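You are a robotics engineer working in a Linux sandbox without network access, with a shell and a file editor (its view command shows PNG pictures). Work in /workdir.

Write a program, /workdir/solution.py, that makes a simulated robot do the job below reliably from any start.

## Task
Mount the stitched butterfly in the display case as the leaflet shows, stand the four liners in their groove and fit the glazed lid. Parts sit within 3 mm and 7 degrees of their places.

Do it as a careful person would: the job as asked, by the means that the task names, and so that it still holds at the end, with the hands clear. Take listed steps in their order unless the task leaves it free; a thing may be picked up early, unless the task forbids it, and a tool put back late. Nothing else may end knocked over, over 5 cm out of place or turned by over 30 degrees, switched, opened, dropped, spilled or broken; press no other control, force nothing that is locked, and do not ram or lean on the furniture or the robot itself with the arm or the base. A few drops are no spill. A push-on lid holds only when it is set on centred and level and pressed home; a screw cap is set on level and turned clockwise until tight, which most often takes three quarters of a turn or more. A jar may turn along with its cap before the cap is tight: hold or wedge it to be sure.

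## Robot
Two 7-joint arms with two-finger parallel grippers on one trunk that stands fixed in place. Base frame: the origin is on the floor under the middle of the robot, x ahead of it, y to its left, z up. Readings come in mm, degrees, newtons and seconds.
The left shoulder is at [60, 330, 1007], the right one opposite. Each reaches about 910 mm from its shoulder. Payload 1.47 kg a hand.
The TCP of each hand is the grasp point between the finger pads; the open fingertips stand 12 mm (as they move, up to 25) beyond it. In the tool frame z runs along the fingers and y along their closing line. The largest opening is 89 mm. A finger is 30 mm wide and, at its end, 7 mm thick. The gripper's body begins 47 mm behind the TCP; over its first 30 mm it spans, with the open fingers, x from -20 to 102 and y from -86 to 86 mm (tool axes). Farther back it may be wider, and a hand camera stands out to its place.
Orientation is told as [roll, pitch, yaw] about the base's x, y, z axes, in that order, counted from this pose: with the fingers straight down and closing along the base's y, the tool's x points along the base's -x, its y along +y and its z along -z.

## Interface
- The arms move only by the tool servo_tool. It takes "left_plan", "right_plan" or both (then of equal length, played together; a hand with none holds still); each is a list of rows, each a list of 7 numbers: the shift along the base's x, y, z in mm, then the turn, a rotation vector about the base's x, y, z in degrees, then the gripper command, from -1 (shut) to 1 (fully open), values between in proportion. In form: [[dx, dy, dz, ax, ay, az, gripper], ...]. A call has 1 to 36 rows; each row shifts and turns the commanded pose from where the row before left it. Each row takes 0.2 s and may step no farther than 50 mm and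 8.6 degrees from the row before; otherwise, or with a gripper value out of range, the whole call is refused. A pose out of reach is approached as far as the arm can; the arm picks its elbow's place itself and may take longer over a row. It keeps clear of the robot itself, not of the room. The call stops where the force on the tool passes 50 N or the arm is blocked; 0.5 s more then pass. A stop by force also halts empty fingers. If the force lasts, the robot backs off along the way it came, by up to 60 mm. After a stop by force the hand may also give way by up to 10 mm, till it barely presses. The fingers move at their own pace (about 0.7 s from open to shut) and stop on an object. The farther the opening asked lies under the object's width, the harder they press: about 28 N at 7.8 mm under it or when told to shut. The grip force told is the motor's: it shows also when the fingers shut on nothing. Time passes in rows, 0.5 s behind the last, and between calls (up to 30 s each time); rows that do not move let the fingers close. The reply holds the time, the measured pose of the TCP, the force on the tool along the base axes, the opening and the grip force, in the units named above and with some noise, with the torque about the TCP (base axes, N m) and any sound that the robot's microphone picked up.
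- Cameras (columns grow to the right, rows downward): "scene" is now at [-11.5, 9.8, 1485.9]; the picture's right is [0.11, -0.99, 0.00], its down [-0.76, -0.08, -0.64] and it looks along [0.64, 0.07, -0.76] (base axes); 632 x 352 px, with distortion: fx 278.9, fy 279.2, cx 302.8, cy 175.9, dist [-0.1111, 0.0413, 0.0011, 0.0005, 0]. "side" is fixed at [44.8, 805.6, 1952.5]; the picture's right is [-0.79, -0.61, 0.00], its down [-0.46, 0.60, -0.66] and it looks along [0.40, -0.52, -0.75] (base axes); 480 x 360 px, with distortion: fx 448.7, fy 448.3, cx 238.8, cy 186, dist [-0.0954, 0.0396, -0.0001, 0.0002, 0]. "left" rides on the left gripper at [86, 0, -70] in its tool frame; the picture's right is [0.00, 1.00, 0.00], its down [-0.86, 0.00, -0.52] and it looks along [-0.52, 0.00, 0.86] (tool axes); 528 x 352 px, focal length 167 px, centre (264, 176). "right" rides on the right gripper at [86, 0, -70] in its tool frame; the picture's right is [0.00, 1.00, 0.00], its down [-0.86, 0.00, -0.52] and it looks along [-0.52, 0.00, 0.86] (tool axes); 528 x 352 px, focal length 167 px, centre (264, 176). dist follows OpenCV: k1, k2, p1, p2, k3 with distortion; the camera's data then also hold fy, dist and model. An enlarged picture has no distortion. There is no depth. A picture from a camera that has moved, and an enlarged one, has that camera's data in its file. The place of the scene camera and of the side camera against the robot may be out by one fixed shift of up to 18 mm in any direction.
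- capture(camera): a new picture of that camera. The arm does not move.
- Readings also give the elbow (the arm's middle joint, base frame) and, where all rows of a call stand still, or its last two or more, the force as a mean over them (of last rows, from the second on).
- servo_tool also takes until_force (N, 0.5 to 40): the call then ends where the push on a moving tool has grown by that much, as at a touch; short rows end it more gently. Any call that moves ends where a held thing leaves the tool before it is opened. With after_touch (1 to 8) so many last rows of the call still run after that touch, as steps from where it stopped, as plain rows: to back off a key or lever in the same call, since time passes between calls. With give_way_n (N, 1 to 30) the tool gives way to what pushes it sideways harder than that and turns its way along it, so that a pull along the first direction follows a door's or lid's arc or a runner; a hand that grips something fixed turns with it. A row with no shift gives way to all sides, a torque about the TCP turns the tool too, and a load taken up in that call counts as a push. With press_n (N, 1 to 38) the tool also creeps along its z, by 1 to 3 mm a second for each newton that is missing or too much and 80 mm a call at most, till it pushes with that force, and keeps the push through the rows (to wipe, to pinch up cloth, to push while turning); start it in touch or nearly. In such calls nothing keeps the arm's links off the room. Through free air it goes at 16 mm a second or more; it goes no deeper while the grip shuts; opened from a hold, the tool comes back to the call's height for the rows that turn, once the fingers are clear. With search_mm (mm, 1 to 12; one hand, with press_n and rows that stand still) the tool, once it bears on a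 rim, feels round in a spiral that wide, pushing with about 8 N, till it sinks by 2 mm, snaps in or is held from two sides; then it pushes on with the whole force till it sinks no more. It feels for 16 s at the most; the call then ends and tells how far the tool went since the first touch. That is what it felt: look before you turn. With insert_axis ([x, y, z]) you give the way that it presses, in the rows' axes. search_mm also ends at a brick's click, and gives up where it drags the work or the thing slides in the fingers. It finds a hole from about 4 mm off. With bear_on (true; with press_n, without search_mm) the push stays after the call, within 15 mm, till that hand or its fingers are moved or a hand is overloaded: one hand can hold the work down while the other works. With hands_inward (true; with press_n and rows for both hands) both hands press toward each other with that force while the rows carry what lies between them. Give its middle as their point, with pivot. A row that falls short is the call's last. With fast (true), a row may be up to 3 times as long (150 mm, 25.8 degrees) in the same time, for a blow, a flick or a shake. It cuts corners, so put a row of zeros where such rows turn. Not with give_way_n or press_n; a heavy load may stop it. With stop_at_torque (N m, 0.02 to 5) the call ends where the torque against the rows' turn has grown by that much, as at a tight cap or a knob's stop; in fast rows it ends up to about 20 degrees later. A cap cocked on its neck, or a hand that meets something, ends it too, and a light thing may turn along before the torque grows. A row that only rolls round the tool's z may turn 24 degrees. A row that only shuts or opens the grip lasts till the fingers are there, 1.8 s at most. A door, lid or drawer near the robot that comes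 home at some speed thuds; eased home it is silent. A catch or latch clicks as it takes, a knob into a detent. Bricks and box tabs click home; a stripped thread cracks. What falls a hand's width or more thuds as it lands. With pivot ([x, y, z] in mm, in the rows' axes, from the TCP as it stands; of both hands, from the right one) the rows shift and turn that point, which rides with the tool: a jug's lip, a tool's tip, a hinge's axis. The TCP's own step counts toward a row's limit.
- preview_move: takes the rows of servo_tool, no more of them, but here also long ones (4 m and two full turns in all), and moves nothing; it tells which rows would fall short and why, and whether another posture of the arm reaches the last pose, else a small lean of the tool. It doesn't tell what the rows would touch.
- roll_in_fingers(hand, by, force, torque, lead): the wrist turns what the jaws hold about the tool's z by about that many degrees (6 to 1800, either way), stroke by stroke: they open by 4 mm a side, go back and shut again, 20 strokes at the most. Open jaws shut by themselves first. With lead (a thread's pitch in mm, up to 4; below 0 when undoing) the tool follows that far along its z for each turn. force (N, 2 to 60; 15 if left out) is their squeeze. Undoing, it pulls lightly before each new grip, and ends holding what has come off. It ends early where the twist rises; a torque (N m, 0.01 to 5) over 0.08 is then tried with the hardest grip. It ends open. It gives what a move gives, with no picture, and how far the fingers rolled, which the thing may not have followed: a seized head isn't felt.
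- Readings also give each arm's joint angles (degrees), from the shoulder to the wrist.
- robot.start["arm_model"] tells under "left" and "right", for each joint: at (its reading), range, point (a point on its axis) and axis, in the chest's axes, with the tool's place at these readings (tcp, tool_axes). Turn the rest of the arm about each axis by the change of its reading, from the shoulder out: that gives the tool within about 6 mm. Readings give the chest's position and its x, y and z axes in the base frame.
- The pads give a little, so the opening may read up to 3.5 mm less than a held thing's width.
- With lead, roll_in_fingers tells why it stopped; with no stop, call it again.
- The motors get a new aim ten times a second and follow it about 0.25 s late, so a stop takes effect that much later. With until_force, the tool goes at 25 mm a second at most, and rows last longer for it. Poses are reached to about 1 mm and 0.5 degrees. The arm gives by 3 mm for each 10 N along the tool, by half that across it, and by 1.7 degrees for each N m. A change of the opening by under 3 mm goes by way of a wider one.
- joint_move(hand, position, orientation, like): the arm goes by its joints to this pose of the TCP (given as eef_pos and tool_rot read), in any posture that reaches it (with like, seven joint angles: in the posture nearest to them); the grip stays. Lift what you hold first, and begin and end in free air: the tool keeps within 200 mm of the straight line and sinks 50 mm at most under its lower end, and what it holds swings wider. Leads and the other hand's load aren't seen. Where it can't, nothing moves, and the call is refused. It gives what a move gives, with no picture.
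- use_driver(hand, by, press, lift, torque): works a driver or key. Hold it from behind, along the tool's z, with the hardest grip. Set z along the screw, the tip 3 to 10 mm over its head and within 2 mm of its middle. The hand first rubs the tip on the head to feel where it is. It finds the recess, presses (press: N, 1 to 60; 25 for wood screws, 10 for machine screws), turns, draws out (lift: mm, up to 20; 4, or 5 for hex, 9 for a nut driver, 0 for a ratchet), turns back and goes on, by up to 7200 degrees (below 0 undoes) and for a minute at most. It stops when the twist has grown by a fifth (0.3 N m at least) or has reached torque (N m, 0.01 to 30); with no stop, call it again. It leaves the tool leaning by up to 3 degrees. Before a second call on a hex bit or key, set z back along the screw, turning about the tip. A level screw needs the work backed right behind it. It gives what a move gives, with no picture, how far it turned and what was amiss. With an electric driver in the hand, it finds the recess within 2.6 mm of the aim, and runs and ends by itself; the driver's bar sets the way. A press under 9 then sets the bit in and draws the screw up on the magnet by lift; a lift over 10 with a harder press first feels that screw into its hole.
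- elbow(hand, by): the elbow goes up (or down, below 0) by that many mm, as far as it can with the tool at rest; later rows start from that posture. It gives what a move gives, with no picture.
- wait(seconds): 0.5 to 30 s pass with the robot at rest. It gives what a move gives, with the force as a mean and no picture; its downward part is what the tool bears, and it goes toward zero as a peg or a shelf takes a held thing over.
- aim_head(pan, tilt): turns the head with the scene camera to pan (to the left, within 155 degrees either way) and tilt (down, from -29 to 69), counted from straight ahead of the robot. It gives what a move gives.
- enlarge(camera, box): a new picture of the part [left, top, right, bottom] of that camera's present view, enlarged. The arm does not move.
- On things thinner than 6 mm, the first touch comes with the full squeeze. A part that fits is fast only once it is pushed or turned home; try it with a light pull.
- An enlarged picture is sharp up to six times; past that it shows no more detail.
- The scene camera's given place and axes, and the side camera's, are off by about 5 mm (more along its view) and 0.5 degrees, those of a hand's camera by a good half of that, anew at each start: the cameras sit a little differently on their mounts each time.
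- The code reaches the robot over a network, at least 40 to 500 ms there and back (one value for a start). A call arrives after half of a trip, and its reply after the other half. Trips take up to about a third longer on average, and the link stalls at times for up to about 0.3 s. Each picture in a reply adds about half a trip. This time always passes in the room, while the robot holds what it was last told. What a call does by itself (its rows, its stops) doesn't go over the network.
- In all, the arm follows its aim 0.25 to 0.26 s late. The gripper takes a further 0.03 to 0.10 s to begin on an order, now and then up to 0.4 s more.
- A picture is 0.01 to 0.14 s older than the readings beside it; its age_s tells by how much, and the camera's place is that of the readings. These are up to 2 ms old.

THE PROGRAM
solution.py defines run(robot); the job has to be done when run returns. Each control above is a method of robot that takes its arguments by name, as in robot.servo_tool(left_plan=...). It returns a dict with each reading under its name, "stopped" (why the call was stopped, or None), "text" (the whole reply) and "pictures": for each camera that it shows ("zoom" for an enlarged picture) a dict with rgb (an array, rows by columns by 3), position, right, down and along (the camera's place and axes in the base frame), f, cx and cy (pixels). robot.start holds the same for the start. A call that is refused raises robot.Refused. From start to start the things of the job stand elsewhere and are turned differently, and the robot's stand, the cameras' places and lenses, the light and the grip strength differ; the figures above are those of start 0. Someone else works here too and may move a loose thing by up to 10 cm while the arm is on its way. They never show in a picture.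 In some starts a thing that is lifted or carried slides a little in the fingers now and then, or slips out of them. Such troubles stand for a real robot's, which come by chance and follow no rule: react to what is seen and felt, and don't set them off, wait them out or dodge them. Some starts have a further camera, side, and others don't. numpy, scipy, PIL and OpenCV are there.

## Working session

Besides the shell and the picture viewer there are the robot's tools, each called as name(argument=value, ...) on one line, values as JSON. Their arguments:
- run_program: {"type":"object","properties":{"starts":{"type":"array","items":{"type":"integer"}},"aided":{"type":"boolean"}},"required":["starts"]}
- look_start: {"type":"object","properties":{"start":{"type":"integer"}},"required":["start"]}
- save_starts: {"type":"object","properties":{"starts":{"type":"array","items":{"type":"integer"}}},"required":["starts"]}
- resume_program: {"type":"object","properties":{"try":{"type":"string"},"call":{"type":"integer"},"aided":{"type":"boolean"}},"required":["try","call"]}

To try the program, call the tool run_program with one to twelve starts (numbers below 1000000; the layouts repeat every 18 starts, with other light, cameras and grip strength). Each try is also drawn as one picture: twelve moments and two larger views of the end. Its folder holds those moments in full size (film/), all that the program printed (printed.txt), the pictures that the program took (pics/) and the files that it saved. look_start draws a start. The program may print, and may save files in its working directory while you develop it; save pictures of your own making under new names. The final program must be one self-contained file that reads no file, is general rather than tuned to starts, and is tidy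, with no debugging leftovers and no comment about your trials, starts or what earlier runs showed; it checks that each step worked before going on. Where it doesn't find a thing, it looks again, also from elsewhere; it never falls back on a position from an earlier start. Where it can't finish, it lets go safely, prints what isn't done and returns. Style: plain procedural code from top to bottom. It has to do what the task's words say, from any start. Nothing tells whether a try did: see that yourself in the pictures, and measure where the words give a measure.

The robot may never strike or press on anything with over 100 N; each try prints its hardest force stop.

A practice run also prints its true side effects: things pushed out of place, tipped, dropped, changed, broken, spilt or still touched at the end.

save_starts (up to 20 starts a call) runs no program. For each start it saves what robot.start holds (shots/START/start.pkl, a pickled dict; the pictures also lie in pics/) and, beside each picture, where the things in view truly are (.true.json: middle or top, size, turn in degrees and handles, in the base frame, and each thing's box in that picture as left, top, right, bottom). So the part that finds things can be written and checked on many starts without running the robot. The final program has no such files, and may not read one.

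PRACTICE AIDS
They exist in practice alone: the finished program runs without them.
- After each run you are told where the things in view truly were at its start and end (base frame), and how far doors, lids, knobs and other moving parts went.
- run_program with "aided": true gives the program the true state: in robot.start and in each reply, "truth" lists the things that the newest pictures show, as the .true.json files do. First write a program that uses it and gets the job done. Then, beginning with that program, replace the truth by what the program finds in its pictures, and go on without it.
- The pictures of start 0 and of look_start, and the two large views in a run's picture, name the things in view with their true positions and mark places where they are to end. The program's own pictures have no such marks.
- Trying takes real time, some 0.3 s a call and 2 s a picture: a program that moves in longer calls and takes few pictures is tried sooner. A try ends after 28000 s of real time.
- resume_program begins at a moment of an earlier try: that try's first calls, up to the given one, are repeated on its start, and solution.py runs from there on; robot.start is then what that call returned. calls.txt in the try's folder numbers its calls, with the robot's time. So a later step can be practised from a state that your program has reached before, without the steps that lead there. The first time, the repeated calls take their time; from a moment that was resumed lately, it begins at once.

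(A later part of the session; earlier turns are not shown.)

```bash
cd /workdir; wc -l src/*.py; cat src/0_head.py src/4_robot.py
```

```text
   92 src/0_head.py
  112 src/1_shapes.py
  171 src/2_vision.py
  169 src/3_wings.py
  160 src/4_robot.py
  315 src/5_find.py
  302 src/6_hold.py
  375 src/7_job.py
 1696 total
"""Mounts the butterfly in the display case, stands the liners in their groove and fits the lid.

Poses are 4x4 matrices in the base frame (mm, degrees). A thing's frame lies in the middle of its underside,
with x along its long side and z up. A hand's frame lies at the TCP, with x along the closing line,
y toward its camera and z back along the fingers.
"""
from contextlib import suppress
from itertools import combinations, product

import cv2
import numpy as np
from numpy.linalg import inv, norm
from scipy.ndimage import map_coordinates
from scipy.optimize import least_squares, nnls
from scipy.spatial import ConvexHull
from scipy.spatial.transform import Rotation

STATE = {}


# ---------------------------------------------------------------- geometry

def shift(x=0, y=0, z=0):
    pose = np.eye(4)
    pose[:3, 3] = x, y, z
    return pose


def turn(x=0, y=0, z=0):
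    pose = np.eye(4)
    pose[:3, :3] = Rotation.from_rotvec([x, y, z], degrees=True).as_matrix()
    return pose


def carry(pose, points):
    return np.asarray(points, float) @ pose[:3, :3].T + pose[:3, 3]


def nudged(pose, change):
    return pose @ shift(*change[:3]) @ turn(*change[3:])


def rotvec(matrix):
    return Rotation.from_matrix(matrix[:3, :3]).as_rotvec(degrees=True)


def offset(first, second):
    """The shift and turn that lead from the first pose to the second, in the first one's axes."""
    between = inv(first) @ second
    return np.r_[between[:3, 3], rotvec(between)]


def wrapped(angle, period=360):
    return (angle + period / 2) % period - period / 2


def heading(pose):
    """The part of a pose's turn that goes about the vertical."""
    return np.degrees(np.arctan2(pose[1, 0] - pose[0, 1], pose[0, 0] + pose[1, 1]))


def lean(pose):
    return np.degrees(np.arccos(np.clip(pose[2, 2], -1, 1)))


def upright(pose, z=None):
    return shift(pose[0, 3], pose[1, 3], pose[2, 3] if z is None else z) @ turn(z=heading(pose))


def gap(first, second):
    """The distance between two convex solids."""
    spans = (first[:, None] - second).reshape(-1, 3)
    return nnls(np.vstack([spans.T, np.full(len(spans), 1e4)]), np.array([0, 0, 0, 1e4]), maxiter=1000)[1]


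def crowding(firsts, seconds, margin):
    """By how much, in sum, solids of two lists come nearer to each other than the margin."""
    bounds = [np.array([[solid.min(0), solid.max(0)] for solid in group]) for group in (firsts, seconds)]
    apart = np.maximum(bounds[0][:, None, 0] - bounds[1][:, 1], bounds[1][:, 0] - bounds[0][:, None, 1]).max(2)
    return sum(max(0, margin - gap(firsts[one], seconds[two])) for one, two in np.argwhere(apart < margin))


def solve(misfit, spread, noise):
    """The change that makes the misfits smallest, outliers aside; spread tells how far each unknown may be off."""
    spread = np.asarray(spread, float)
    free = np.eye(len(spread))[spread > 0] * spread

    def costs(unknown):
        error = misfit(unknown @ free) / noise
        return np.r_[np.sign(error) * np.sqrt(np.log1p(error ** 2)), unknown]
    return least_squares(costs, np.zeros(len(free)), method="lm", xtol=1e-4, ftol=1e-4).x @ free


# ---------------------------------------------------------------- moving and looking

SIDE = {"left": 1, "right": -1}
OTHER = {"left": "right", "right": "left"}


class Unfinished(Exception):
    """The job can't be taken further."""


def order(control, **arguments):
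    reply = getattr(STATE["robot"], control)(**arguments)
    STATE["read"].update(reply)
    return reply


def hand_pose(hand):
    pose = shift(*STATE["read"][hand + "_eef_pos"])
    pose[:3, :3] = Rotation.from_euler("xyz", STATE["read"][hand + "_tool_rot"], degrees=True).as_matrix()
    return pose @ turn(z=90)


def opening(hand):
    return STATE["read"][hand + "_width"]


def twist(hand, pose):
    """How far the wrist is turned from where its camera stands ahead of it."""
    return wrapped(heading(pose) + 90 + 35 * SIDE[hand]) - 35 * SIDE[hand]


def shoulder(hand):
    return np.array([60, 330 * SIDE[hand], 1007])


def spare_reach(hand, pose):
    flange = carry(pose, [0, 0, 247]) - shoulder(hand)
    along = flange @ pose[:3, 2]
    return 649 - np.hypot(norm(flange - along * pose[:3, 2]) - 76, along)


def strain(hand, pose):
    """A measure of how awkward a pose is for the arm."""
    turned, spare = abs(twist(hand, pose) + 35 * SIDE[hand]), spare_reach(hand, pose)
    return max(0, 25 - spare) + 10 * max(0, -spare) + max(0, turned - 135) + 0.02 * turned


def rows_between(hand, start, goal, step):
    first, last = [np.r_[pose[:3, 3], rotvec(turn(z=-heading(pose)) @ pose), twist(hand, pose) - 90] for pose in (start, goal)]
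    if abs(last[6] - first[6]) > 345:
        last[6] = first[6] + wrapped(last[6] - first[6])
    change = last - first
    count = int(np.ceil(max(norm(change[:3]) / step, (norm(change[3:6]) + abs(change[6])) / min(8, step / 2.5), 1)))
    way = [turn(z=between[6]) @ turn(*between[3:6]) for between in np.linspace(first, last, count + 1)]
    return [[*change[:3] / count, *rotvec(after @ inv(before))] for before, after in zip(way, way[1:])]


def move(hand, goals, width=None, step=45, rest=1, **options):
    """Leads the hand through these poses, with its fingers told to this width. Tells whether nothing stopped it."""
    if width is not None:
        STATE["width"][hand] = width
    way = [hand_pose(hand), *goals]
    rows = [row for start, goal in zip(way, goals) for row in rows_between(hand, start, goal, step)] + [[0] * 6] * rest
    rows = [[*map(float, row), float(np.clip(STATE["width"][hand] / 44.5 - 1, -1, 1))] for row in rows]
    return not any(order("servo_tool", **{hand + "_plan": rows[first:first + 36]}, **options)["stopped"]
                   for first in range(0, len(rows), 36))


def set_fingers(hand, width):
    move(hand, [], width, rest=3)


def rise(hand, by, step=15, **options):
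    return move(hand, [shift(z=by) @ hand_pose(hand)], step=step, rest=0, **options)


def travel(hand, goal, width=None, clear=100, step=45):
    """Goes up, across and down, with the TCP at least so high over the table on the way across."""
    start, low = hand_pose(hand), STATE["table"] + clear
    way = [shift(z=low - pose[2, 3]) @ pose for pose in (start, goal) if pose[2, 3] < low - 2]
    move(hand, way * int(norm(goal[:2, 3] - start[:2, 3]) > 8 or norm(offset(start, goal)[3:]) > 8) + [goal], width, step)
    joints = STATE["read"][hand + "_joint angles"]
    if abs(joints[2]) > 30 and joints[1] > 20 and lean(goal) < 30:
        order("elbow", hand=hand, by=150)
    return norm(offset(hand_pose(hand), goal)) < 8


def settle(hand, goal, points, within):
    """Corrects the hand's pose until these points, given in its frame, are over their places."""
    for _ in range(6):
        error = carry(goal, points) - carry(hand_pose(hand), points)
        if norm(error * [1, 1, 0.4], axis=1).max() < within:
            break
        move(hand, [goal], step=8, rest=2)


def contorted(hand):
    joints = STATE["read"][hand + "_joint angles"]
    return abs(joints[2]) > 90 or abs(joints[4]) > 90 or joints[5] < -5


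def park(hand):
    """Takes the arm to its side, in its natural posture."""
    place = shift(360, 440 * SIDE[hand], STATE["table"] + 280) @ turn(z=-90)
    if hand_pose(hand)[2, 3] < STATE["table"] + 140:
        rise(hand, STATE["table"] + 170 - hand_pose(hand)[2, 3], 30)
    for _ in range(2):
        if norm(offset(hand_pose(hand), place)) > 10 or contorted(hand):
            try:
                order("joint_move", hand=hand, position=place[:3, 3].tolist(), orientation=[0, 0, 180], like=[0, -10, 0, 120, 0, 50, 0])
            except STATE["robot"].Refused:
                travel(hand, place)


def make_ready(hand):
    park(OTHER[hand])
    if contorted(hand):
        park(hand)


def arm(hand):
    """Solids around the hand's body and the forearm."""
    pose, ball = hand_pose(hand), np.vstack([ring(60, 8), ring(60, 8)[:, [2, 0, 1]], ring(60, 8)[:, [1, 2, 0]]])
    wrist = carry(pose, [0, 0, 247])
    return housing(pose) + [np.vstack([wrist + 1.5 * ball, STATE["read"][hand + "_elbow"] + 1.5 * ball])]


def look(camera, points):
    """An enlarged picture of these points."""
    whole = STATE["whole"][camera]
    given = hand_pose(camera) @ STATE["wrist"][camera] if camera in SIDE else whole["given"]
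    size = np.array(whole["gray"].shape[::-1])
    pixels = np.clip(project({**whole, "pose": nudged(given, STATE["mount"][camera])}, points), 0, size)
    extent = size * np.clip((np.ptp(pixels, axis=0) / size).max(), 0.17, 0.95)
    corner = np.clip((pixels.min(0) + pixels.max(0) - extent) / 2, 0, size - extent)
    frame = [int(value) for value in (*corner, *(corner + extent))]
    pic = read_picture(order("enlarge", camera=camera, box=frame)["pictures"]["zoom"], camera)
    if camera in SIDE:
        pic["hand"] = pic["given"] @ inv(STATE["wrist"][camera])
        pic["blockers"] = gripper(pic["hand"], opening(camera))
    else:
        pic["blockers"] = [solid for hand in SIDE for solid in gripper(hand_pose(hand), opening(hand)) + arm(hand)]
    return pic


def look_at(camera, name, pose):
    points = corners(name, pose)
    return look(camera, 1.25 * points - 0.25 * points.mean(0))


def look_down(hand, target, radius, height, ahead=0, tilt=18, swing=0):
    """A picture of a spot from the hand's camera, placed so high over it and so far beyond it."""
    pose = turn(z=swing - 90) @ turn(x=tilt)
    pose[:3, 3] = target + carry(turn(z=swing - 90), [0, ahead, height]) - (pose @ STATE["wrist"][hand])[:3, 3]
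    while spare_reach(hand, pose) < 15:
        pose[:2, 3] += 0.01 * (shoulder(hand) - pose[:3, 3])[:2]
    make_ready(hand)
    travel(hand, pose, 89)
    return look(hand, target + ring(radius))
```

```bash
cd /workdir; cat src/6_hold.py
```

```text
# ---------------------------------------------------------------- taking hold; a grip is a hand's pose in a thing's frame and a width

def holding(tips, width):
    """The hand's pose whose fingertips lie at this pose when they hold something so wide."""
    return tips @ shift(z=finger_length(width))


def both_ways(tips, width):
    return [(holding(tips, width) @ turn(z=angle), width) for angle in (0, 180)]


def easiest(hands, grips, poses):
    """Of these hands and grips, the pair that suits all of a thing's poses best."""
    return min(product(hands, grips), key=lambda pair: sum(strain(pair[0], pose @ pair[1][0]) for pose in poses))


def close_on(hand, goal, width):
    """Leads the open fingers straight in to a pose and shuts them. Tells whether they hold something so wide."""
    if move(hand, [goal], step=4, until_force=5) and norm(offset(hand_pose(hand), goal)[:3]) > 1.3:
        move(hand, [goal], step=2, until_force=4)
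    if norm(offset(hand_pose(hand), goal)[:3]) < 3.5:
        set_fingers(hand, width - 9)
        if -3.5 < opening(hand) - width < 7.8:
            return True
        set_fingers(hand, width + 10)
    move(hand, [hand_pose(hand) @ shift(z=30)], step=10, rest=0)
    return False


def held_at(hand, pose, grip):
    """Where a thing from this pose lies in a hand's frame, now that the fingers have centred it."""
    return shift(0, *(inv(hand_pose(hand)) @ pose @ grip)[1:3, 3]) @ inv(grip)


def take_hold(name, hand, grip, width, usual=True):
    """Closes the hand on a thing, after a last look at it if it stands as usual. Tells whether it holds it."""
    pose = STATE["at"][name]
    make_ready(hand)
    if not travel(hand, pose @ grip @ shift(z=20 if usual else 55), width + (13 if usual else 9)):
        park(hand)
        return False
    if usual:
        pose = follow(name, pose, [look_at(hand, name, pose)], [10, 5, 0, 5, 0, 4] if name in LINERS else FLAT, 6)
        if pose is None:
            return False
        STATE["at"][name] = pose
    settle(hand, pose @ grip @ shift(z=16 if usual else 25), [[0, 0, -25]], 1.2)
    return close_on(hand, pose @ grip @ shift(z=-2 if STATE["tried"].get(name) else 0), width)


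def grasps(hand):
    move(hand, [], rest=1)
    return opening(hand) > max(STATE["width"][hand], 0) + 2.5


def skin(solid):
    """Points along the edges of a convex solid."""
    edges = {tuple(sorted(pair)) for face in ConvexHull(solid).simplices for pair in combinations(face, 2)}
    return np.vstack([np.linspace(solid[one], solid[two], int(norm(solid[one] - solid[two]) / 1.5) + 2) for one, two in edges])


def pinches(name):
    """The places where fingers from above get a hold on a thing as it lies: a cost, the tips' frame and the width."""
    pose, found = STATE["at"][name], []
    points = np.unique(np.vstack([skin(solid) for solid in THINGS[name]["shape"]]).round(1), axis=0)
    floor = max(carry(pose, points)[:, 2].min(), STATE["table"]) + 1.3
    closings = [turn(y=90)] + [turn(z=angle) for angle in range(0, 180, 15 if name in WINGS else 90)]
    frames = [closing @ turn(x=pitch) for closing in closings for pitch in range(0, 360, 15)]
    frames += [turn(*-rotvec(pose)) @ turn(z=angle) for angle in range(0, 180, 10) if name not in LINERS]
    for frame in [frame for frame in frames if lean(pose @ frame) < 40]:
        x, y, z = carry(inv(frame), points).T
        centre, height = middle(name, inv(frame)), (pose @ frame)[2]
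        for across in np.arange(y.min() - 10, y.max() + 10, 8 if name in LINERS else 3):
            between = np.abs(y - across) < 16
            lowest = (box((x[between].min() - 11, x[between].max() + 11), (across - 16, across + 16), [0]) @ height[:3]).min() + height[3]
            for tip in {max(z[between].max() - depth, (floor - lowest) / height[2]) for depth in (4.7, 7, 11, 16, 23, 33)}:
                within = np.minimum(16 - np.abs(y - across), z - tip)
                if within.max() < 2.5:
                    continue
                low, high = x[within > -1.5].min(), x[within > -1.5].max()
                sides = [np.c_[y, z, within][(within > 2.5) & (np.abs(x - end) < 0.7)] for end in (low, high)]
                if high - low > 70 or min(map(len, sides)) == 0:
                    continue
                skew = norm(sides[0][:, None, :2] - sides[1][:, :2], axis=2).min() / (high - low + 1)
                firm = min(min(side[:, 2].max(), 6) + 0.25 * min(norm(np.ptp(side[:, :2], axis=0)), 12) for side in sides)
                if skew < 0.45:
                    found.append((9 - firm + 12 * skew + abs(across - centre[1]) / 25, frame @ shift((low + high) / 2, across, tip), high - low))
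    return found


def surroundings(name):
    """The solids of all that stands around a thing."""
    at = STATE["at"]
    around = [carry(at["case"], slab(190, 160, 0, PAD))] + known_liners(name)
    return around + [solid for other in at if other != name and other not in LINERS for solid in solids(other, at[other])]


def overreach(points):
    """How far these points go into the space behind the case's first place, where the leaflet stands."""
    return max(0, points[:, 0].max() - STATE["home"]["case"][0, 3] - 110)


def hand_solids(pose, width):
    return gripper(pose, width + 9) + gripper(pose, width)[:2] + housing(pose)


def relays(name, first):
    """The series of grips by which a thing can go from hand to hand, from this grip to its usual one."""
    thing = THINGS[name]
    for between, last in product([[]] + [[grip] for grip in both_ways(*thing["heel"])], both_ways(thing["grip"], thing["width"])):
        series = [first, *between, last]
        if all(crowding(hand_solids(*one), hand_solids(*two), 2) + crowding(housing(one[0]), housing(two[0]), 25) == 0
               for one, two in zip(series, series[1:])):
            yield series


def meeting(giver, own, other):
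    """Where a thing is handed over between these two poses of the hands in its frame: how awkward that is, and its pose."""
    level, options = np.eye(4), []
    level[:3, :3] = Rotation.align_vectors([0, SIDE[giver], 0], own[:3, 2] - other[:3, 2])[0].as_matrix()
    for spin in range(0, 360, 10):
        pose = shift(STATE["edge"] + 115, 0, STATE["table"] + 180) @ turn(y=spin) @ level @ shift(*-carry(other, [0, 0, -25]))
        options.append((sum(2 * abs(hand[0, 2]) + hand[0, 2] + 8 * max(0, -hand[2, 2]) + (1 - hand[0, 1]) ** 2
                            for hand in (pose @ own, pose @ other)), pose))
    return min(options, key=lambda option: option[0])


def plan_pick(name):
    """The hand that picks up a thing which doesn't stand as usual, and the grips that lead to the one for mounting it.
    They end in None where the thing first has to be laid somewhere else. Gives None twice if it can't be picked up."""
    thing, pose, around = THINGS[name], STATE["at"][name], surroundings(name)
    seat, options, plans = STATE["at"]["case"] @ thing["seat"], [], []
    for cost, tips, width in [(-2, thing["grip"], thing["width"])] + (pinches(name) if "heel" in thing else []):
        for grip in both_ways(tips, width):
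            hand = pose @ grip[0]
            spare = np.vstack(hand_solids(hand, width))[:, 2].min() - STATE["table"]
            if spare > 0.5 and lean(hand) < 42:
                again = sum(norm(offset(grip[0], earlier)) < 12 for earlier in STATE["tried"].get(name, []))
                options.append((cost + (lean(hand) / 20) ** 2 + max(0, 2.5 - spare) + 4 * again, tips is thing["grip"], grip))
    for cost, usual, grip in sorted(options, key=lambda option: option[0]):
        if plans and cost + 4 * (not usual) > min(plan[0] for plan in plans):
            continue
        fingers = hand_solids(pose @ grip[0], grip[1])
        if crowding(fingers, around, 0.5):
            continue
        cost += 1.5 * crowding(fingers, around, 2.5) + overreach(np.vstack(fingers))
        reaching = {hand: max(strain(hand, pose @ grip[0] @ shift(z=back)) for back in (0, 55)) for hand in SIDE}
        plans += [(cost + 30 + reaching[hand] / 3, hand, [grip, None]) for hand in SIDE]
        for series, hand in product([[grip]] if usual else list(relays(name, grip)), SIDE):
            last = hand if len(series) % 2 else OTHER[hand]
            effort = reaching[hand] + strain(last, seat @ series[-1][0]) + 3 * (last != thing["hand"])
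            passing = sum(2 + meeting(giver, one[0], two[0])[0] for giver, one, two in zip((hand, OTHER[hand]), series, series[1:]))
            plans.append((cost + passing + effort / 3, hand, series))
    return min(plans + [(80, None, None)], key=lambda plan: plan[0])[1:]


def ways_out(name, around):
    """The pushes that best take a thing toward open space: a cost, the heading and the distance."""
    pose, options = STATE["at"][name], []
    for angle, far in product(heading(pose) + np.arange(0, 360, 15), (35, 70, 105, 140)):
        way = [shift(*carry(turn(z=angle), [part * far, 0, 0])) @ pose for part in (0.25, 0.5, 0.75, 1)]
        goal = middle(name, way[-1])
        if corners(name, way[-1])[:, 0].min() > STATE["edge"] + 10:
            cost = 80 * sum(crowding(solids(name, step), around, 0.3) for step in way) + crowding(solids(name, way[-1]), around, 20)
            cost += 50 * sum(norm(goal - earlier) < 30 for earlier in STATE["swept"]) + far / 20 + overreach(goal + ring(80)) / 2
            options.append((cost + min(strain(hand, holding(shift(*goal) @ turn(z=-90), 0)) for hand in SIDE), angle, far))
    return sorted(options)[:40]


def sweep_clear(name):
    """Pushes a thing that the fingers can't get hold of toward open space, with the broad or the narrow side of the shut fingers."""
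    pose, around, options = STATE["at"][name], surroundings(name), []
    points = np.vstack([skin(solid) for solid in solids(name, pose)])
    for (cost, angle, far), aside, (turned, deep, wide) in product(ways_out(name, around), (0, -6, 6, -12, 12), ((0, 7, 16), (90, 16, 6))):
        frame = shift(*points.mean(0)[:2]) @ turn(z=angle) @ shift(y=aside)
        x, y, z = carry(inv(frame), points).T
        top, stroke = z[np.abs(y) < wide].max(initial=0), frame[:3, 0] * (far + 9)
        for tip in np.arange(max(z.min(), STATE["table"]) + 2, top - 2.5, 3):
            start = holding(frame @ shift(x[(np.abs(y) < wide + 4) & (z > tip - 2)].min() - deep - 9, 0, tip) @ turn(z=turned), 0)
            if not any(crowding(gripper(shift(*stroke * part) @ start, 0), around, 2) for part in np.linspace(0, 1, 6)):
                cost += abs(aside) + turned / 20 + 3 * max(0, 8 - top + tip)
                options += [(cost + strain(hand, way) + strain(hand, shift(*stroke) @ way) + overreach(np.vstack(hand_solids(way, 0))),
                             hand, way, stroke) for hand in SIDE for way in (start, start @ turn(z=180))]
                break
    if not options:
        raise Unfinished("the " + name + " lies where the fingers can't get at it")
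    _, hand, start, stroke = min(options, key=lambda option: option[0])
    STATE["swept"] += [middle(name, pose), middle(name, pose) + stroke]
    make_ready(hand)
    if travel(hand, shift(z=50) @ start, 0) and move(hand, [start], step=5, until_force=4):
        move(hand, [shift(*stroke) @ start], step=4.5, until_force=5)
        STATE["at"][name] = shift(*0.8 * (hand_pose(hand) - start)[:2, 3]) @ pose
    rise(hand, 60)
    for other in ("case", "block" if name in LINERS else "board"):
        with suppress(Unfinished):
            find_large(other, hand, STATE["at"].get(other, pose)[:3, 3])


def part_hands(giver):
    """Draws the opened hand back from the other one, which makes up for what that arm can't do."""
    start, taker = hand_pose(giver), OTHER[giver]
    move(giver, [start @ shift(z=30), start @ shift(z=100)], step=15)
    missing = 45 - offset(start, hand_pose(giver))[2]
    if missing > 0:
        move(taker, [shift(*-missing * start[:3, 2]) @ hand_pose(taker)], step=15)


def hand_over(name, giver, own, grip, width):
    """Passes a thing that one hand holds at the pose own to the other hand. Gives its pose in that hand's frame, or None."""
    taker = OTHER[giver]
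    pose = meeting(giver, own, grip)[1]
    if contorted(giver) and lean(hand_pose(giver)) < 45:
        park(giver)
    travel(giver, shift(*(pose @ own - hand_pose(giver))[:3, 3]) @ hand_pose(giver), clear=150, step=25)
    travel(giver, pose @ own, step=25)
    pose = hand_pose(giver) @ inv(own)
    if not grasps(giver) or not travel(taker, pose @ grip @ shift(z=80), width + 9):
        return None
    for _ in range(3):
        move(taker, [pose @ grip @ shift(z=30)], width + 9, step=12)
        pics = [look_at(hand, name, pose) for hand in SIDE]
        seen = follow(name, pose, without(pics, [solid for pic in pics for solid in pic["blockers"]]), [2, 2, 2, 3, 3, 3], 2.5)
        STATE["at"][name] = pose = pose if seen is None else seen
        settle(taker, pose @ grip @ shift(z=24), [[0, 0, -25]], 1)
        if close_on(taker, pose @ grip, width):
            held = held_at(taker, pose, grip)
            set_fingers(giver, opening(giver) + 10)
            part_hands(giver)
            return held
        if not grasps(giver):
            break
    move(taker, [hand_pose(taker) @ shift(z=70)], step=15)
    return None


def lift_out(name, hand, held):
    """Lifts a thing a little, after righting it if it leans in its slot. Tells whether it came up, and nothing else with it."""
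    pose = hand_pose(hand) @ held
    if 3 < lean(pose) < 18:
        move(hand, [upright(pose, carry(pose, THINGS[name]["foot"])[:, 2].max()) @ inv(held)], step=4, until_force=8)
    rise(hand, 14, 3)
    if name != "lid" and order("wait", seconds=2)[hand + "_wrist_force"][2] < -1:
        rise(hand, -14, 3, until_force=4)
        set_fingers(hand, opening(hand) + 4)
    return grasps(hand)


def pick_up(name):
    """Lifts a part and gets it into its usual grip. Gives the hand and the part's pose in its frame, or None twice."""
    thing, pose = THINGS[name], STATE["at"][name]
    usual = lean(pose) < 12 and name not in STATE["tried"]
    if usual:
        hand, *series = easiest([thing["hand"]], both_ways(thing["grip"], thing["width"]), [pose, STATE["at"]["case"] @ thing["seat"]])
    else:
        hand, series = plan_pick(name)
    if hand is None:
        sweep_clear(name)
        return None, None
    if not take_hold(name, hand, *series[0], usual):
        STATE["tried"].setdefault(name, []).append(series[0][0])
        if usual and name in LINERS:
            del STATE["at"][name]
        return None, None
    held = held_at(hand, STATE["at"][name], series[0][0])
    if not lift_out(name, hand, held):
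        set_down(name, hand, held)
        return None, None
    if not usual:
        rise(hand, 50)
    for grip in series[1:]:
        passed = hand_over(name, hand, inv(held), *grip) if grip and grasps(hand) else None
        if passed is None:
            STATE["tried"].setdefault(name, []).append(series[0][0])
            park(OTHER[hand])
            set_down(name, hand, held)
            return None, None
        hand, held = OTHER[hand], passed
    if len(series) > 1:
        park(OTHER[hand])
        travel(hand, upright(hand_pose(hand)), step=25)
        make_ready(hand)
    return hand, held


def set_down(name, hand, held):
    """Lays what a hand may still hold back where it came from, and opens the hand."""
    if grasps(hand):
        travel(hand, upright(hand_pose(hand)), step=25)
        home = STATE["home"][name]
        goal = home @ inv(held)
        if lean(goal) > 40 or strain(hand, goal) > 25:
            goal = upright(hand_pose(hand))
            goal = shift(*middle(name, home) - middle(name, goal @ held)) @ goal
        goal = shift(z=STATE["table"] + 50 - corners(name, goal @ held)[:, 2].min()) @ goal
        travel(hand, goal, clear=goal[2, 3] - STATE["table"], step=20)
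        rise(hand, -52, 4, until_force=4)
    STATE["at"][name] = hand_pose(hand) @ held
    STATE["tried"].setdefault(name, [])
    set_fingers(hand, opening(hand) + 8)
    move(hand, [hand_pose(hand) @ shift(z=45)], step=8, rest=0)
```

```bash
cd /workdir; cat src/7_job.py
```

```text
# ---------------------------------------------------------------- making room

def feel(hand, spot, force, within):
    """Lowers the shut fingers onto a spot, given as a pose. Gives how much higher they met something, or None."""
    goal = holding(spot, 0)
    travel(hand, shift(z=within + 2) @ goal, 0, clear=goal[2, 3] + within + 2 - STATE["table"])
    if move(hand, [shift(z=-within - force / 2) @ goal], step=2, until_force=force):
        return None
    return hand_pose(hand)[2, 3] + 0.3 - goal[2, 3]


def measure_table():
    """Learns the table's height by touching the lid."""
    for _ in range(3):
        lid = find_large("lid", "right", np.array([STATE["edge"] + 150, -350]))
        spots = [lid @ shift(0, side * 75.5, THINGS["lid"]["top"]) @ turn(z=angle) for side in (-1, 1) for angle in (0, 180)]
        higher = feel("right", min(spots, key=lambda spot: strain("right", spot)), 4, 12)
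        rise("right", 40)
        if higher is not None and abs(higher) < 10:
            STATE["table"] = lid[2, 3] + higher
            return
    raise Unfinished("the lid isn't to be felt")


def near(pose, goal, within):
    return norm(pose[:2, 3] - goal[:2, 3]) < within and abs(wrapped(heading(pose) - heading(goal), 180)) < within / 2


def slide(name, hands, grips, way):
    """Drags a thing along the table through these poses, and looks whether it got there."""
    for _ in range(5):
        pose = STATE["at"][name]
        if near(pose, way[-1], 10):
            return
        goals = [goal @ turn(z=180 * round((heading(pose) - heading(goal)) / 180)) for goal in way]
        hand, (grip, width) = easiest(hands, grips, [pose, goals[-1]])
        if take_hold(name, hand, grip, width):
            pose = STATE["at"][name]
            held = inv(hand_pose(hand)) @ pose
            move(hand, [upright(goal, pose[2, 3]) @ inv(held) for goal in goals], step=5, until_force=15)
            STATE["at"][name] = pose = upright(hand_pose(hand) @ held, pose[2, 3])
            set_fingers(hand, width + 8)
            rise(hand, 45)
            pose = follow(name, pose, [look_at(hand, name, pose)], FLAT, 6)
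            if pose is not None:
                STATE["at"][name] = pose
                continue
        find_large(name, hand, STATE["at"][name][:3, 3])
    raise Unfinished("the " + name + " can't be slid")


def wall_grips(height, angles, width=10):
    """Grips on the walls of the case or the lid; the angle 0 stands for the front wall."""
    return [grip for angle in angles for along in (-50, 0, 50) for grip in both_ways(
        turn(z=angle) @ shift(along, width / 2 - (95 if angle % 180 else 80), height) @ turn(z=90), width)]


def work_place(case, block):
    """A place for the case, nearer to the robot, where the hands reach all of it."""
    place = shift(-45, min(0, block[1, 3] - case[1, 3]) - 8) @ case
    while place[0, 3] > STATE["edge"] + 98 and min(
            spare_reach(thing["hand"], holding(place @ thing["seat"] @ thing["grip"], thing["width"]))
            for thing in THINGS.values() if "seat" in thing) < 40:
        place = shift(-5) @ place
    return place


def fetch_case(hands):
    place = STATE["place"]
    grips = wall_grips(22, [0], 16.5 if "near liner" in STATE["mounted"] else 10)
    slide("case", hands, grips, [shift(STATE["at"]["case"][0, 3] - place[0, 3] - 10) @ place, place])


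def make_room():
    """Slides the lid and the liner block to the right and draws the case forward."""
    survey()
    STATE["edge"] = front_edge(STATE["survey"])
    measure_table()
    calibrate("right", "lid")
    case = find_large("case", "right", np.array([STATE["edge"] + 280, 0]))
    block = find_large("block", "right", carry(case, [0, -170, 0]))
    lid = STATE["at"]["lid"]
    STATE["home"], STATE["place"] = {"case": case, "block": block}, work_place(case, block)
    nearer = min(0, corners("case", case)[:, 0].min() - corners("block", block)[:, 0].max() - 14)
    aside = shift(nearer, corners("case", STATE["place"])[:, 1].min() - corners("block", block)[:, 1].max() - 25) @ block
    room = corners("block", aside)[:, 1].min() - corners("lid", lid)[:, 1].max()
    slide("lid", ["right"], wall_grips(19, (0, 90, 180, 270), 9), [shift(min(0, STATE["edge"] + 125 - lid[0, 3]), min(0, room - 30)) @ lid])
    slide("block", ["right"], both_ways(shift(0, -18, 30) @ turn(z=90), 6), [shift(nearer) @ block, aside])
    fetch_case(["right"])
    calibrate("left", "case")
    calibrate_head()


def find_parts():
    """Finds the board and the parts of the butterfly, and learns the wings' stitching."""
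    with suppress(Unfinished):
        find_large("board", "left", carry(STATE["at"]["case"], [-250, 0, 0]))
    for group in (WINGS[:2], WINGS[:2], WINGS[2:], WINGS[2:], ["body"]):
        find_part([name for name in group if name not in STATE["at"]])


# ---------------------------------------------------------------- mounting

def watch(name, hand, pose, spread):
    """Looks at a thing at the case, and at the case, and notes where they are. Tells whether both were seen."""
    case = STATE["at"]["case"]
    head = [look("scene", carry(case, ring(135) + [0, 0, 30]))] if name == "lid" else []
    if spread == "liner":
        pose = follow_liner(name, pose, look_at(hand, name, pose))
    elif spread:
        pose = follow(name, pose, [look_at(hand, name, pose)] + head, spread, 2.5 if name in LINERS else 10)
    if pose is None:
        return False
    STATE["at"][name] = pose
    case = follow("case", case, without([look_at(hand, "case", case)] + head, solids(name, pose)), FLAT, 6)
    if case is None:
        return False
    STATE["at"]["case"] = case
    return True


def hover(name, hand, held, spot):
    """Brings the held thing over a spot in the case. Gives its pose in the hand's frame, or None if it or the case is lost."""
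    for height in (max(8, 40 - spot[2, 3]), 8, 8, 8, 8):
        travel(hand, shift(z=height) @ STATE["at"]["case"] @ spot @ inv(held), clear=50 - held[2, 3], step=20)
        spread = [6] * 6 if THINGS[name]["kind"] in ("wing", "lid") else None
        if not grasps(hand) or not watch(name, hand, hand_pose(hand) @ held, spread):
            return None
        held = inv(hand_pose(hand)) @ STATE["at"][name]
        if np.abs(offset(shift(z=8) @ STATE["at"]["case"] @ spot, STATE["at"][name])).max() < 3.5:
            return held
    return None


def regrip(name, hand, pose):
    """Takes a new hold on a thing that stands at this pose, if the fingers are too high or too low on it."""
    thing = THINGS[name]
    higher = hand_pose(hand)[2, 3] - holding(pose @ thing["grip"], thing["width"])[2, 3]
    if abs(higher) > 2.5:
        set_fingers(hand, thing["width"] + 4)
        rise(hand, -higher, 2, until_force=4)
        set_fingers(hand, thing["width"] - 9)


def gauge(name, hand, held, spot):
    """Stands the held thing on a level spot in the case, which shows how it sits in the fingers."""
    held = hover(name, hand, held, spot)
    if held is None:
        return None
    settle(hand, shift(z=8) @ STATE["at"]["case"] @ spot @ inv(held), [held[:3, 3]], 1)
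    if rise(hand, -20, 2, until_force=8) or not grasps(hand):
        return None
    pose = upright(hand_pose(hand) @ held, STATE["table"] + spot[2, 3])
    regrip(name, hand, pose)
    if not watch(name, hand, pose, "liner" if name in LINERS else None):
        return None
    held = inv(hand_pose(hand)) @ STATE["at"][name]
    rise(hand, THINGS[name]["rim"] - spot[2, 3] + 3)
    return held


def insert_liner(name, hand, held, attempt):
    """Dips one end of a liner into the case and up against the wall there, then the other end, and lowers it along its own wall."""
    seat, half, rim = THINGS[name]["seat"], THINGS[name]["length"] / 2, THINGS[name]["rim"]
    slant, outward = np.degrees(3.5 / half), np.sign(np.r_[seat[:2, 3], 0])
    way = [STATE["at"]["case"] @ shift(*out * outward) @ upright(seat, height) @ shift(half + along) @ turn(y=dip) @ shift(-half) @ inv(held)
           for along, out, height, dip in ((-2.5, -1.5, rim + 2, slant), (-2.5, -1.5, rim - 4, slant), (1.6, -1.5, rim - 4, slant),
                                           (1.6, -1.5, rim - 4, 0), (1.2, -1.5, PAD + 4, 0), (1.2, 0.7, PAD + 3, 0))]
    settle(hand, way[0], carry(held, THINGS[name]["foot"]), 0.9)
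    return move(hand, way[1:], step=2, until_force=5 + attempt) and sink(name, hand, held, 0)


def insert_part(name, hand, held, attempt):
    """Lowers a part of the butterfly or the lid straight into its seat, and feels for the seat if it stops short."""
    thing = THINGS[name]
    fingers_land_first = name == "body" or np.vstack(gripper(thing["seat"] @ inv(held), thing["width"]))[:, 2].min() < PAD
    short = 3 if fingers_land_first else 0
    above = STATE["at"]["case"] @ upright(thing["seat"], thing["rim"] + 2) @ inv(held)
    settle(hand, above, carry(held, thing["foot"]), 0.4 if thing["rim"] == PAD else 0.6)
    if not sink(name, hand, held, short):
        move(hand, [], rest=5, press_n=12, search_mm=2 + attempt)
    return over_seat(name, hand, held) < short + 2.5


def over_seat(name, hand, held):
    return hand_pose(hand)[2, 3] - (STATE["at"]["case"] @ THINGS[name]["seat"] @ inv(held))[2, 3]


def sink(name, hand, held, short):
    """Pushes the held thing down until it is so far short of its seat. Tells whether it got there."""
    rise(hand, 1.5 * short - 4 - over_seat(name, hand, held), 1.5, until_force=20)
    return over_seat(name, hand, held) < short + 2.5


def insert(name, hand, held):
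    """Brings the held thing into its seat. Tells whether it went in."""
    seat, rim = THINGS[name]["seat"], THINGS[name]["rim"]
    for attempt in range(4):
        if name in LINERS:
            held = gauge(name, hand, held, shift(*8.25 * np.sign(seat[:2, 3])) @ upright(seat, WALL))
        elif name == "body":
            held = gauge(name, hand, held, shift(0, -13, PAD))
        else:
            held = hover(name, hand, held, upright(seat, rim))
        if held is None:
            return False
        if (insert_liner if name in LINERS else insert_part)(name, hand, held, attempt):
            return grasps(hand)
        rise(hand, rim - seat[2, 3] + 8 - over_seat(name, hand, held))
    return False


def press_home(name, hand, within=9):
    """Presses on a thing's top with shut fingers. Tells whether the top is at the right height."""
    thing, heights = THINGS[name], []
    for x, y in ((0, 75.5), (-90.5, 0), (90.5, 0), (0, -75.5)) if name == "lid" else ((0, 0),):
        spot = upright(hand_pose(hand))
        spot[:3, 3] = carry(STATE["at"]["case"] @ thing["seat"], [x, y, thing["top"]])
        heights.append(feel(hand, spot, 15, within))
    rise(hand, 35)
    return all(higher is not None and abs(higher) < 2 for higher in heights)


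def in_place(name, slack=1):
    seat = STATE["at"]["case"] @ THINGS[name]["seat"]
    errors = [offset(seat @ turn(z=angle), STATE["at"][name]) for angle in ((0,) if name in BUTTERFLY else (0, 180))]
    return any(norm(error[:3]) < 2.5 * slack and norm(error[3:]) < 5 * slack for error in errors)


def is_seated(name, hand):
    """Looks whether a thing that was let go sits in its place."""
    spread = {"liner": [0, 2, 0, 0, 0, 2], "body": [3, 3, 0, 0, 3, 3], "lid": FLAT}.get(THINGS[name]["kind"], [3] * 6)
    return all(watch(name, hand, STATE["at"]["case"] @ THINGS[name]["seat"], free) for free in (None, spread)) and in_place(name)


def goes_home(name):
    """Presses on a part that was found at its seat. Tells whether it then sits as it should."""
    pose, hand, exact = STATE["at"][name], THINGS[name]["hand"], in_place(name)
    make_ready(hand)
    seated = press_home(name, hand, 30) and (exact or is_seated(name, hand))
    STATE["at"][name] = pose
    return seated


def mount(name):
    """Puts a part into its place in the case."""
    thing = THINGS[name]
    for attempt in range(14):
        if attempt or name not in STATE["home"] or name in STATE["tried"]:
            find(name)
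        if in_place(name, 2.5) and goes_home(name):
            break
        hand, held = pick_up(name)
        if held is None:
            continue
        if insert(name, hand, held):
            STATE["at"][name] = hand_pose(hand) @ held
            STATE["tried"].setdefault(name, [])
            set_fingers(hand, thing["width"] + 5)
            rise(hand, 35, 7)
            if press_home(name, hand) and is_seated(name, hand):
                break
        else:
            may_cover_case = name == "lid" and not grasps(hand)
            rise(hand, 20)
            set_down(name, hand, held)
            if not may_cover_case and not near(find_large("case", hand, STATE["place"][:3, 3]), STATE["place"], 25):
                fetch_case(SIDE)
    else:
        raise Unfinished("the " + name + " doesn't go in")
    STATE["mounted"].append(name)


def take_out(name):
    """Lifts a part out of the case and lays it back where it came from."""
    STATE["mounted"].remove(name)
    for _ in range(3):
        find(name)
        if norm(offset(STATE["at"]["case"], STATE["at"][name])[:2]) > 100:
            return
        hand, held = pick_up(name)
        if held is not None:
            set_down(name, hand, held)
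            return


def disturbed_parts():
    """The parts of the butterfly that don't look seated in either of two views."""
    names = BUTTERFLY
    for view in ((170, -10, 14), (150, 20, 5, -30)):
        if names:
            look_down("left", carry(find_large("case", "left", STATE["place"][:3, 3]), [0, 0, WALL]), 100, *view)
            names = [name for name in names if not is_seated(name, "left")]
    return names


def look_over():
    """Presses home any part of the butterfly that later work has disturbed, or else builds up anew from that part on."""
    for attempt in range(4):
        disturbed = disturbed_parts()
        if not disturbed:
            return
        if attempt == 1:
            again = BUTTERFLY[BUTTERFLY.index(disturbed[0]):]
            for name in reversed(again):
                take_out(name)
            for name in again:
                mount(name)
        elif attempt < 3:
            for name in disturbed:
                press_home(name, "left", 30)
    print("May sit askew:", ", ".join(disturbed))


def push(name, tips, goal):
    """Pushes a thing along the table with two spread fingers, whose tips touch it at this pose in its frame."""
    pose, grip = STATE["at"][name], holding(tips, 70)
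    travel("right", pose @ grip @ shift(0, -8, 70), 70)
    if move("right", [pose @ grip @ shift(0, -8, 0)], step=5, until_force=8):
        move("right", [pose @ grip, upright(goal, pose[2, 3]) @ grip], step=5, until_force=20)
        STATE["at"][name] = upright(hand_pose("right") @ inv(grip), pose[2, 3])
    move("right", [hand_pose("right") @ shift(0, -8, 0), hand_pose("right") @ shift(0, -8, 70)], step=15)


def put_back():
    """Pushes the case and the liner block back to where they stood: first to the left, then away from the robot."""
    for name, depth, height in (("case", 80, 19), ("block", 66, 4)):
        home = STATE["home"][name]
        for _ in range(4):
            pose = find_large(name, "right", STATE["at"][name][:3, 3])
            right, ahead = offset(home, pose)[:2]
            if right > 12:
                push(name, shift(95 + 16, 0, height) @ turn(z=90), home @ shift(y=ahead))
            elif ahead < -12:
                push(name, shift(0, -depth - 16, 5), home @ shift(right))
            else:
                break
    park("right")


def begin(robot):
    STATE.update(robot=robot, read=dict(robot.start), table=740.0, calibrated=[], at={}, mounted=[], stitches={}, tried={}, swept=[],
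                 mount={camera: np.zeros(6) for camera in ("left", "right", "scene")}, width={hand: 89 for hand in SIDE})
    STATE["whole"] = {hand: read_picture(robot.start["pictures"][hand], hand) for hand in SIDE}
    STATE["wrist"] = {hand: inv(hand_pose(hand)) @ STATE["whole"][hand]["given"] for hand in SIDE}
    order("aim_head", pan=0, tilt=50)
    STATE["whole"]["scene"] = read_picture(order("capture", camera="scene")["pictures"]["scene"], "scene")


def let_go():
    """Lowers whatever a hand still holds onto what lies below it, and takes both hands away."""
    for hand in SIDE:
        if grasps(hand):
            rise(hand, STATE["table"] + 25 - hand_pose(hand)[2, 3], 5, until_force=4)
            set_fingers(hand, opening(hand) + 10)
        park(hand)


def run(robot):
    begin(robot)
    try:
        make_room()
        find_parts()
        for group in (BUTTERFLY, LINERS):
            for name in group:
                mount(name)
            look_over()
        mount("lid")
        put_back()
    except (Unfinished, robot.Refused) as reason:
        let_go()
        print("Stopped, because", reason)
        print("Not mounted:", ", ".join(name for name in PARTS if name not in STATE["mounted"]) or "nothing")
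```

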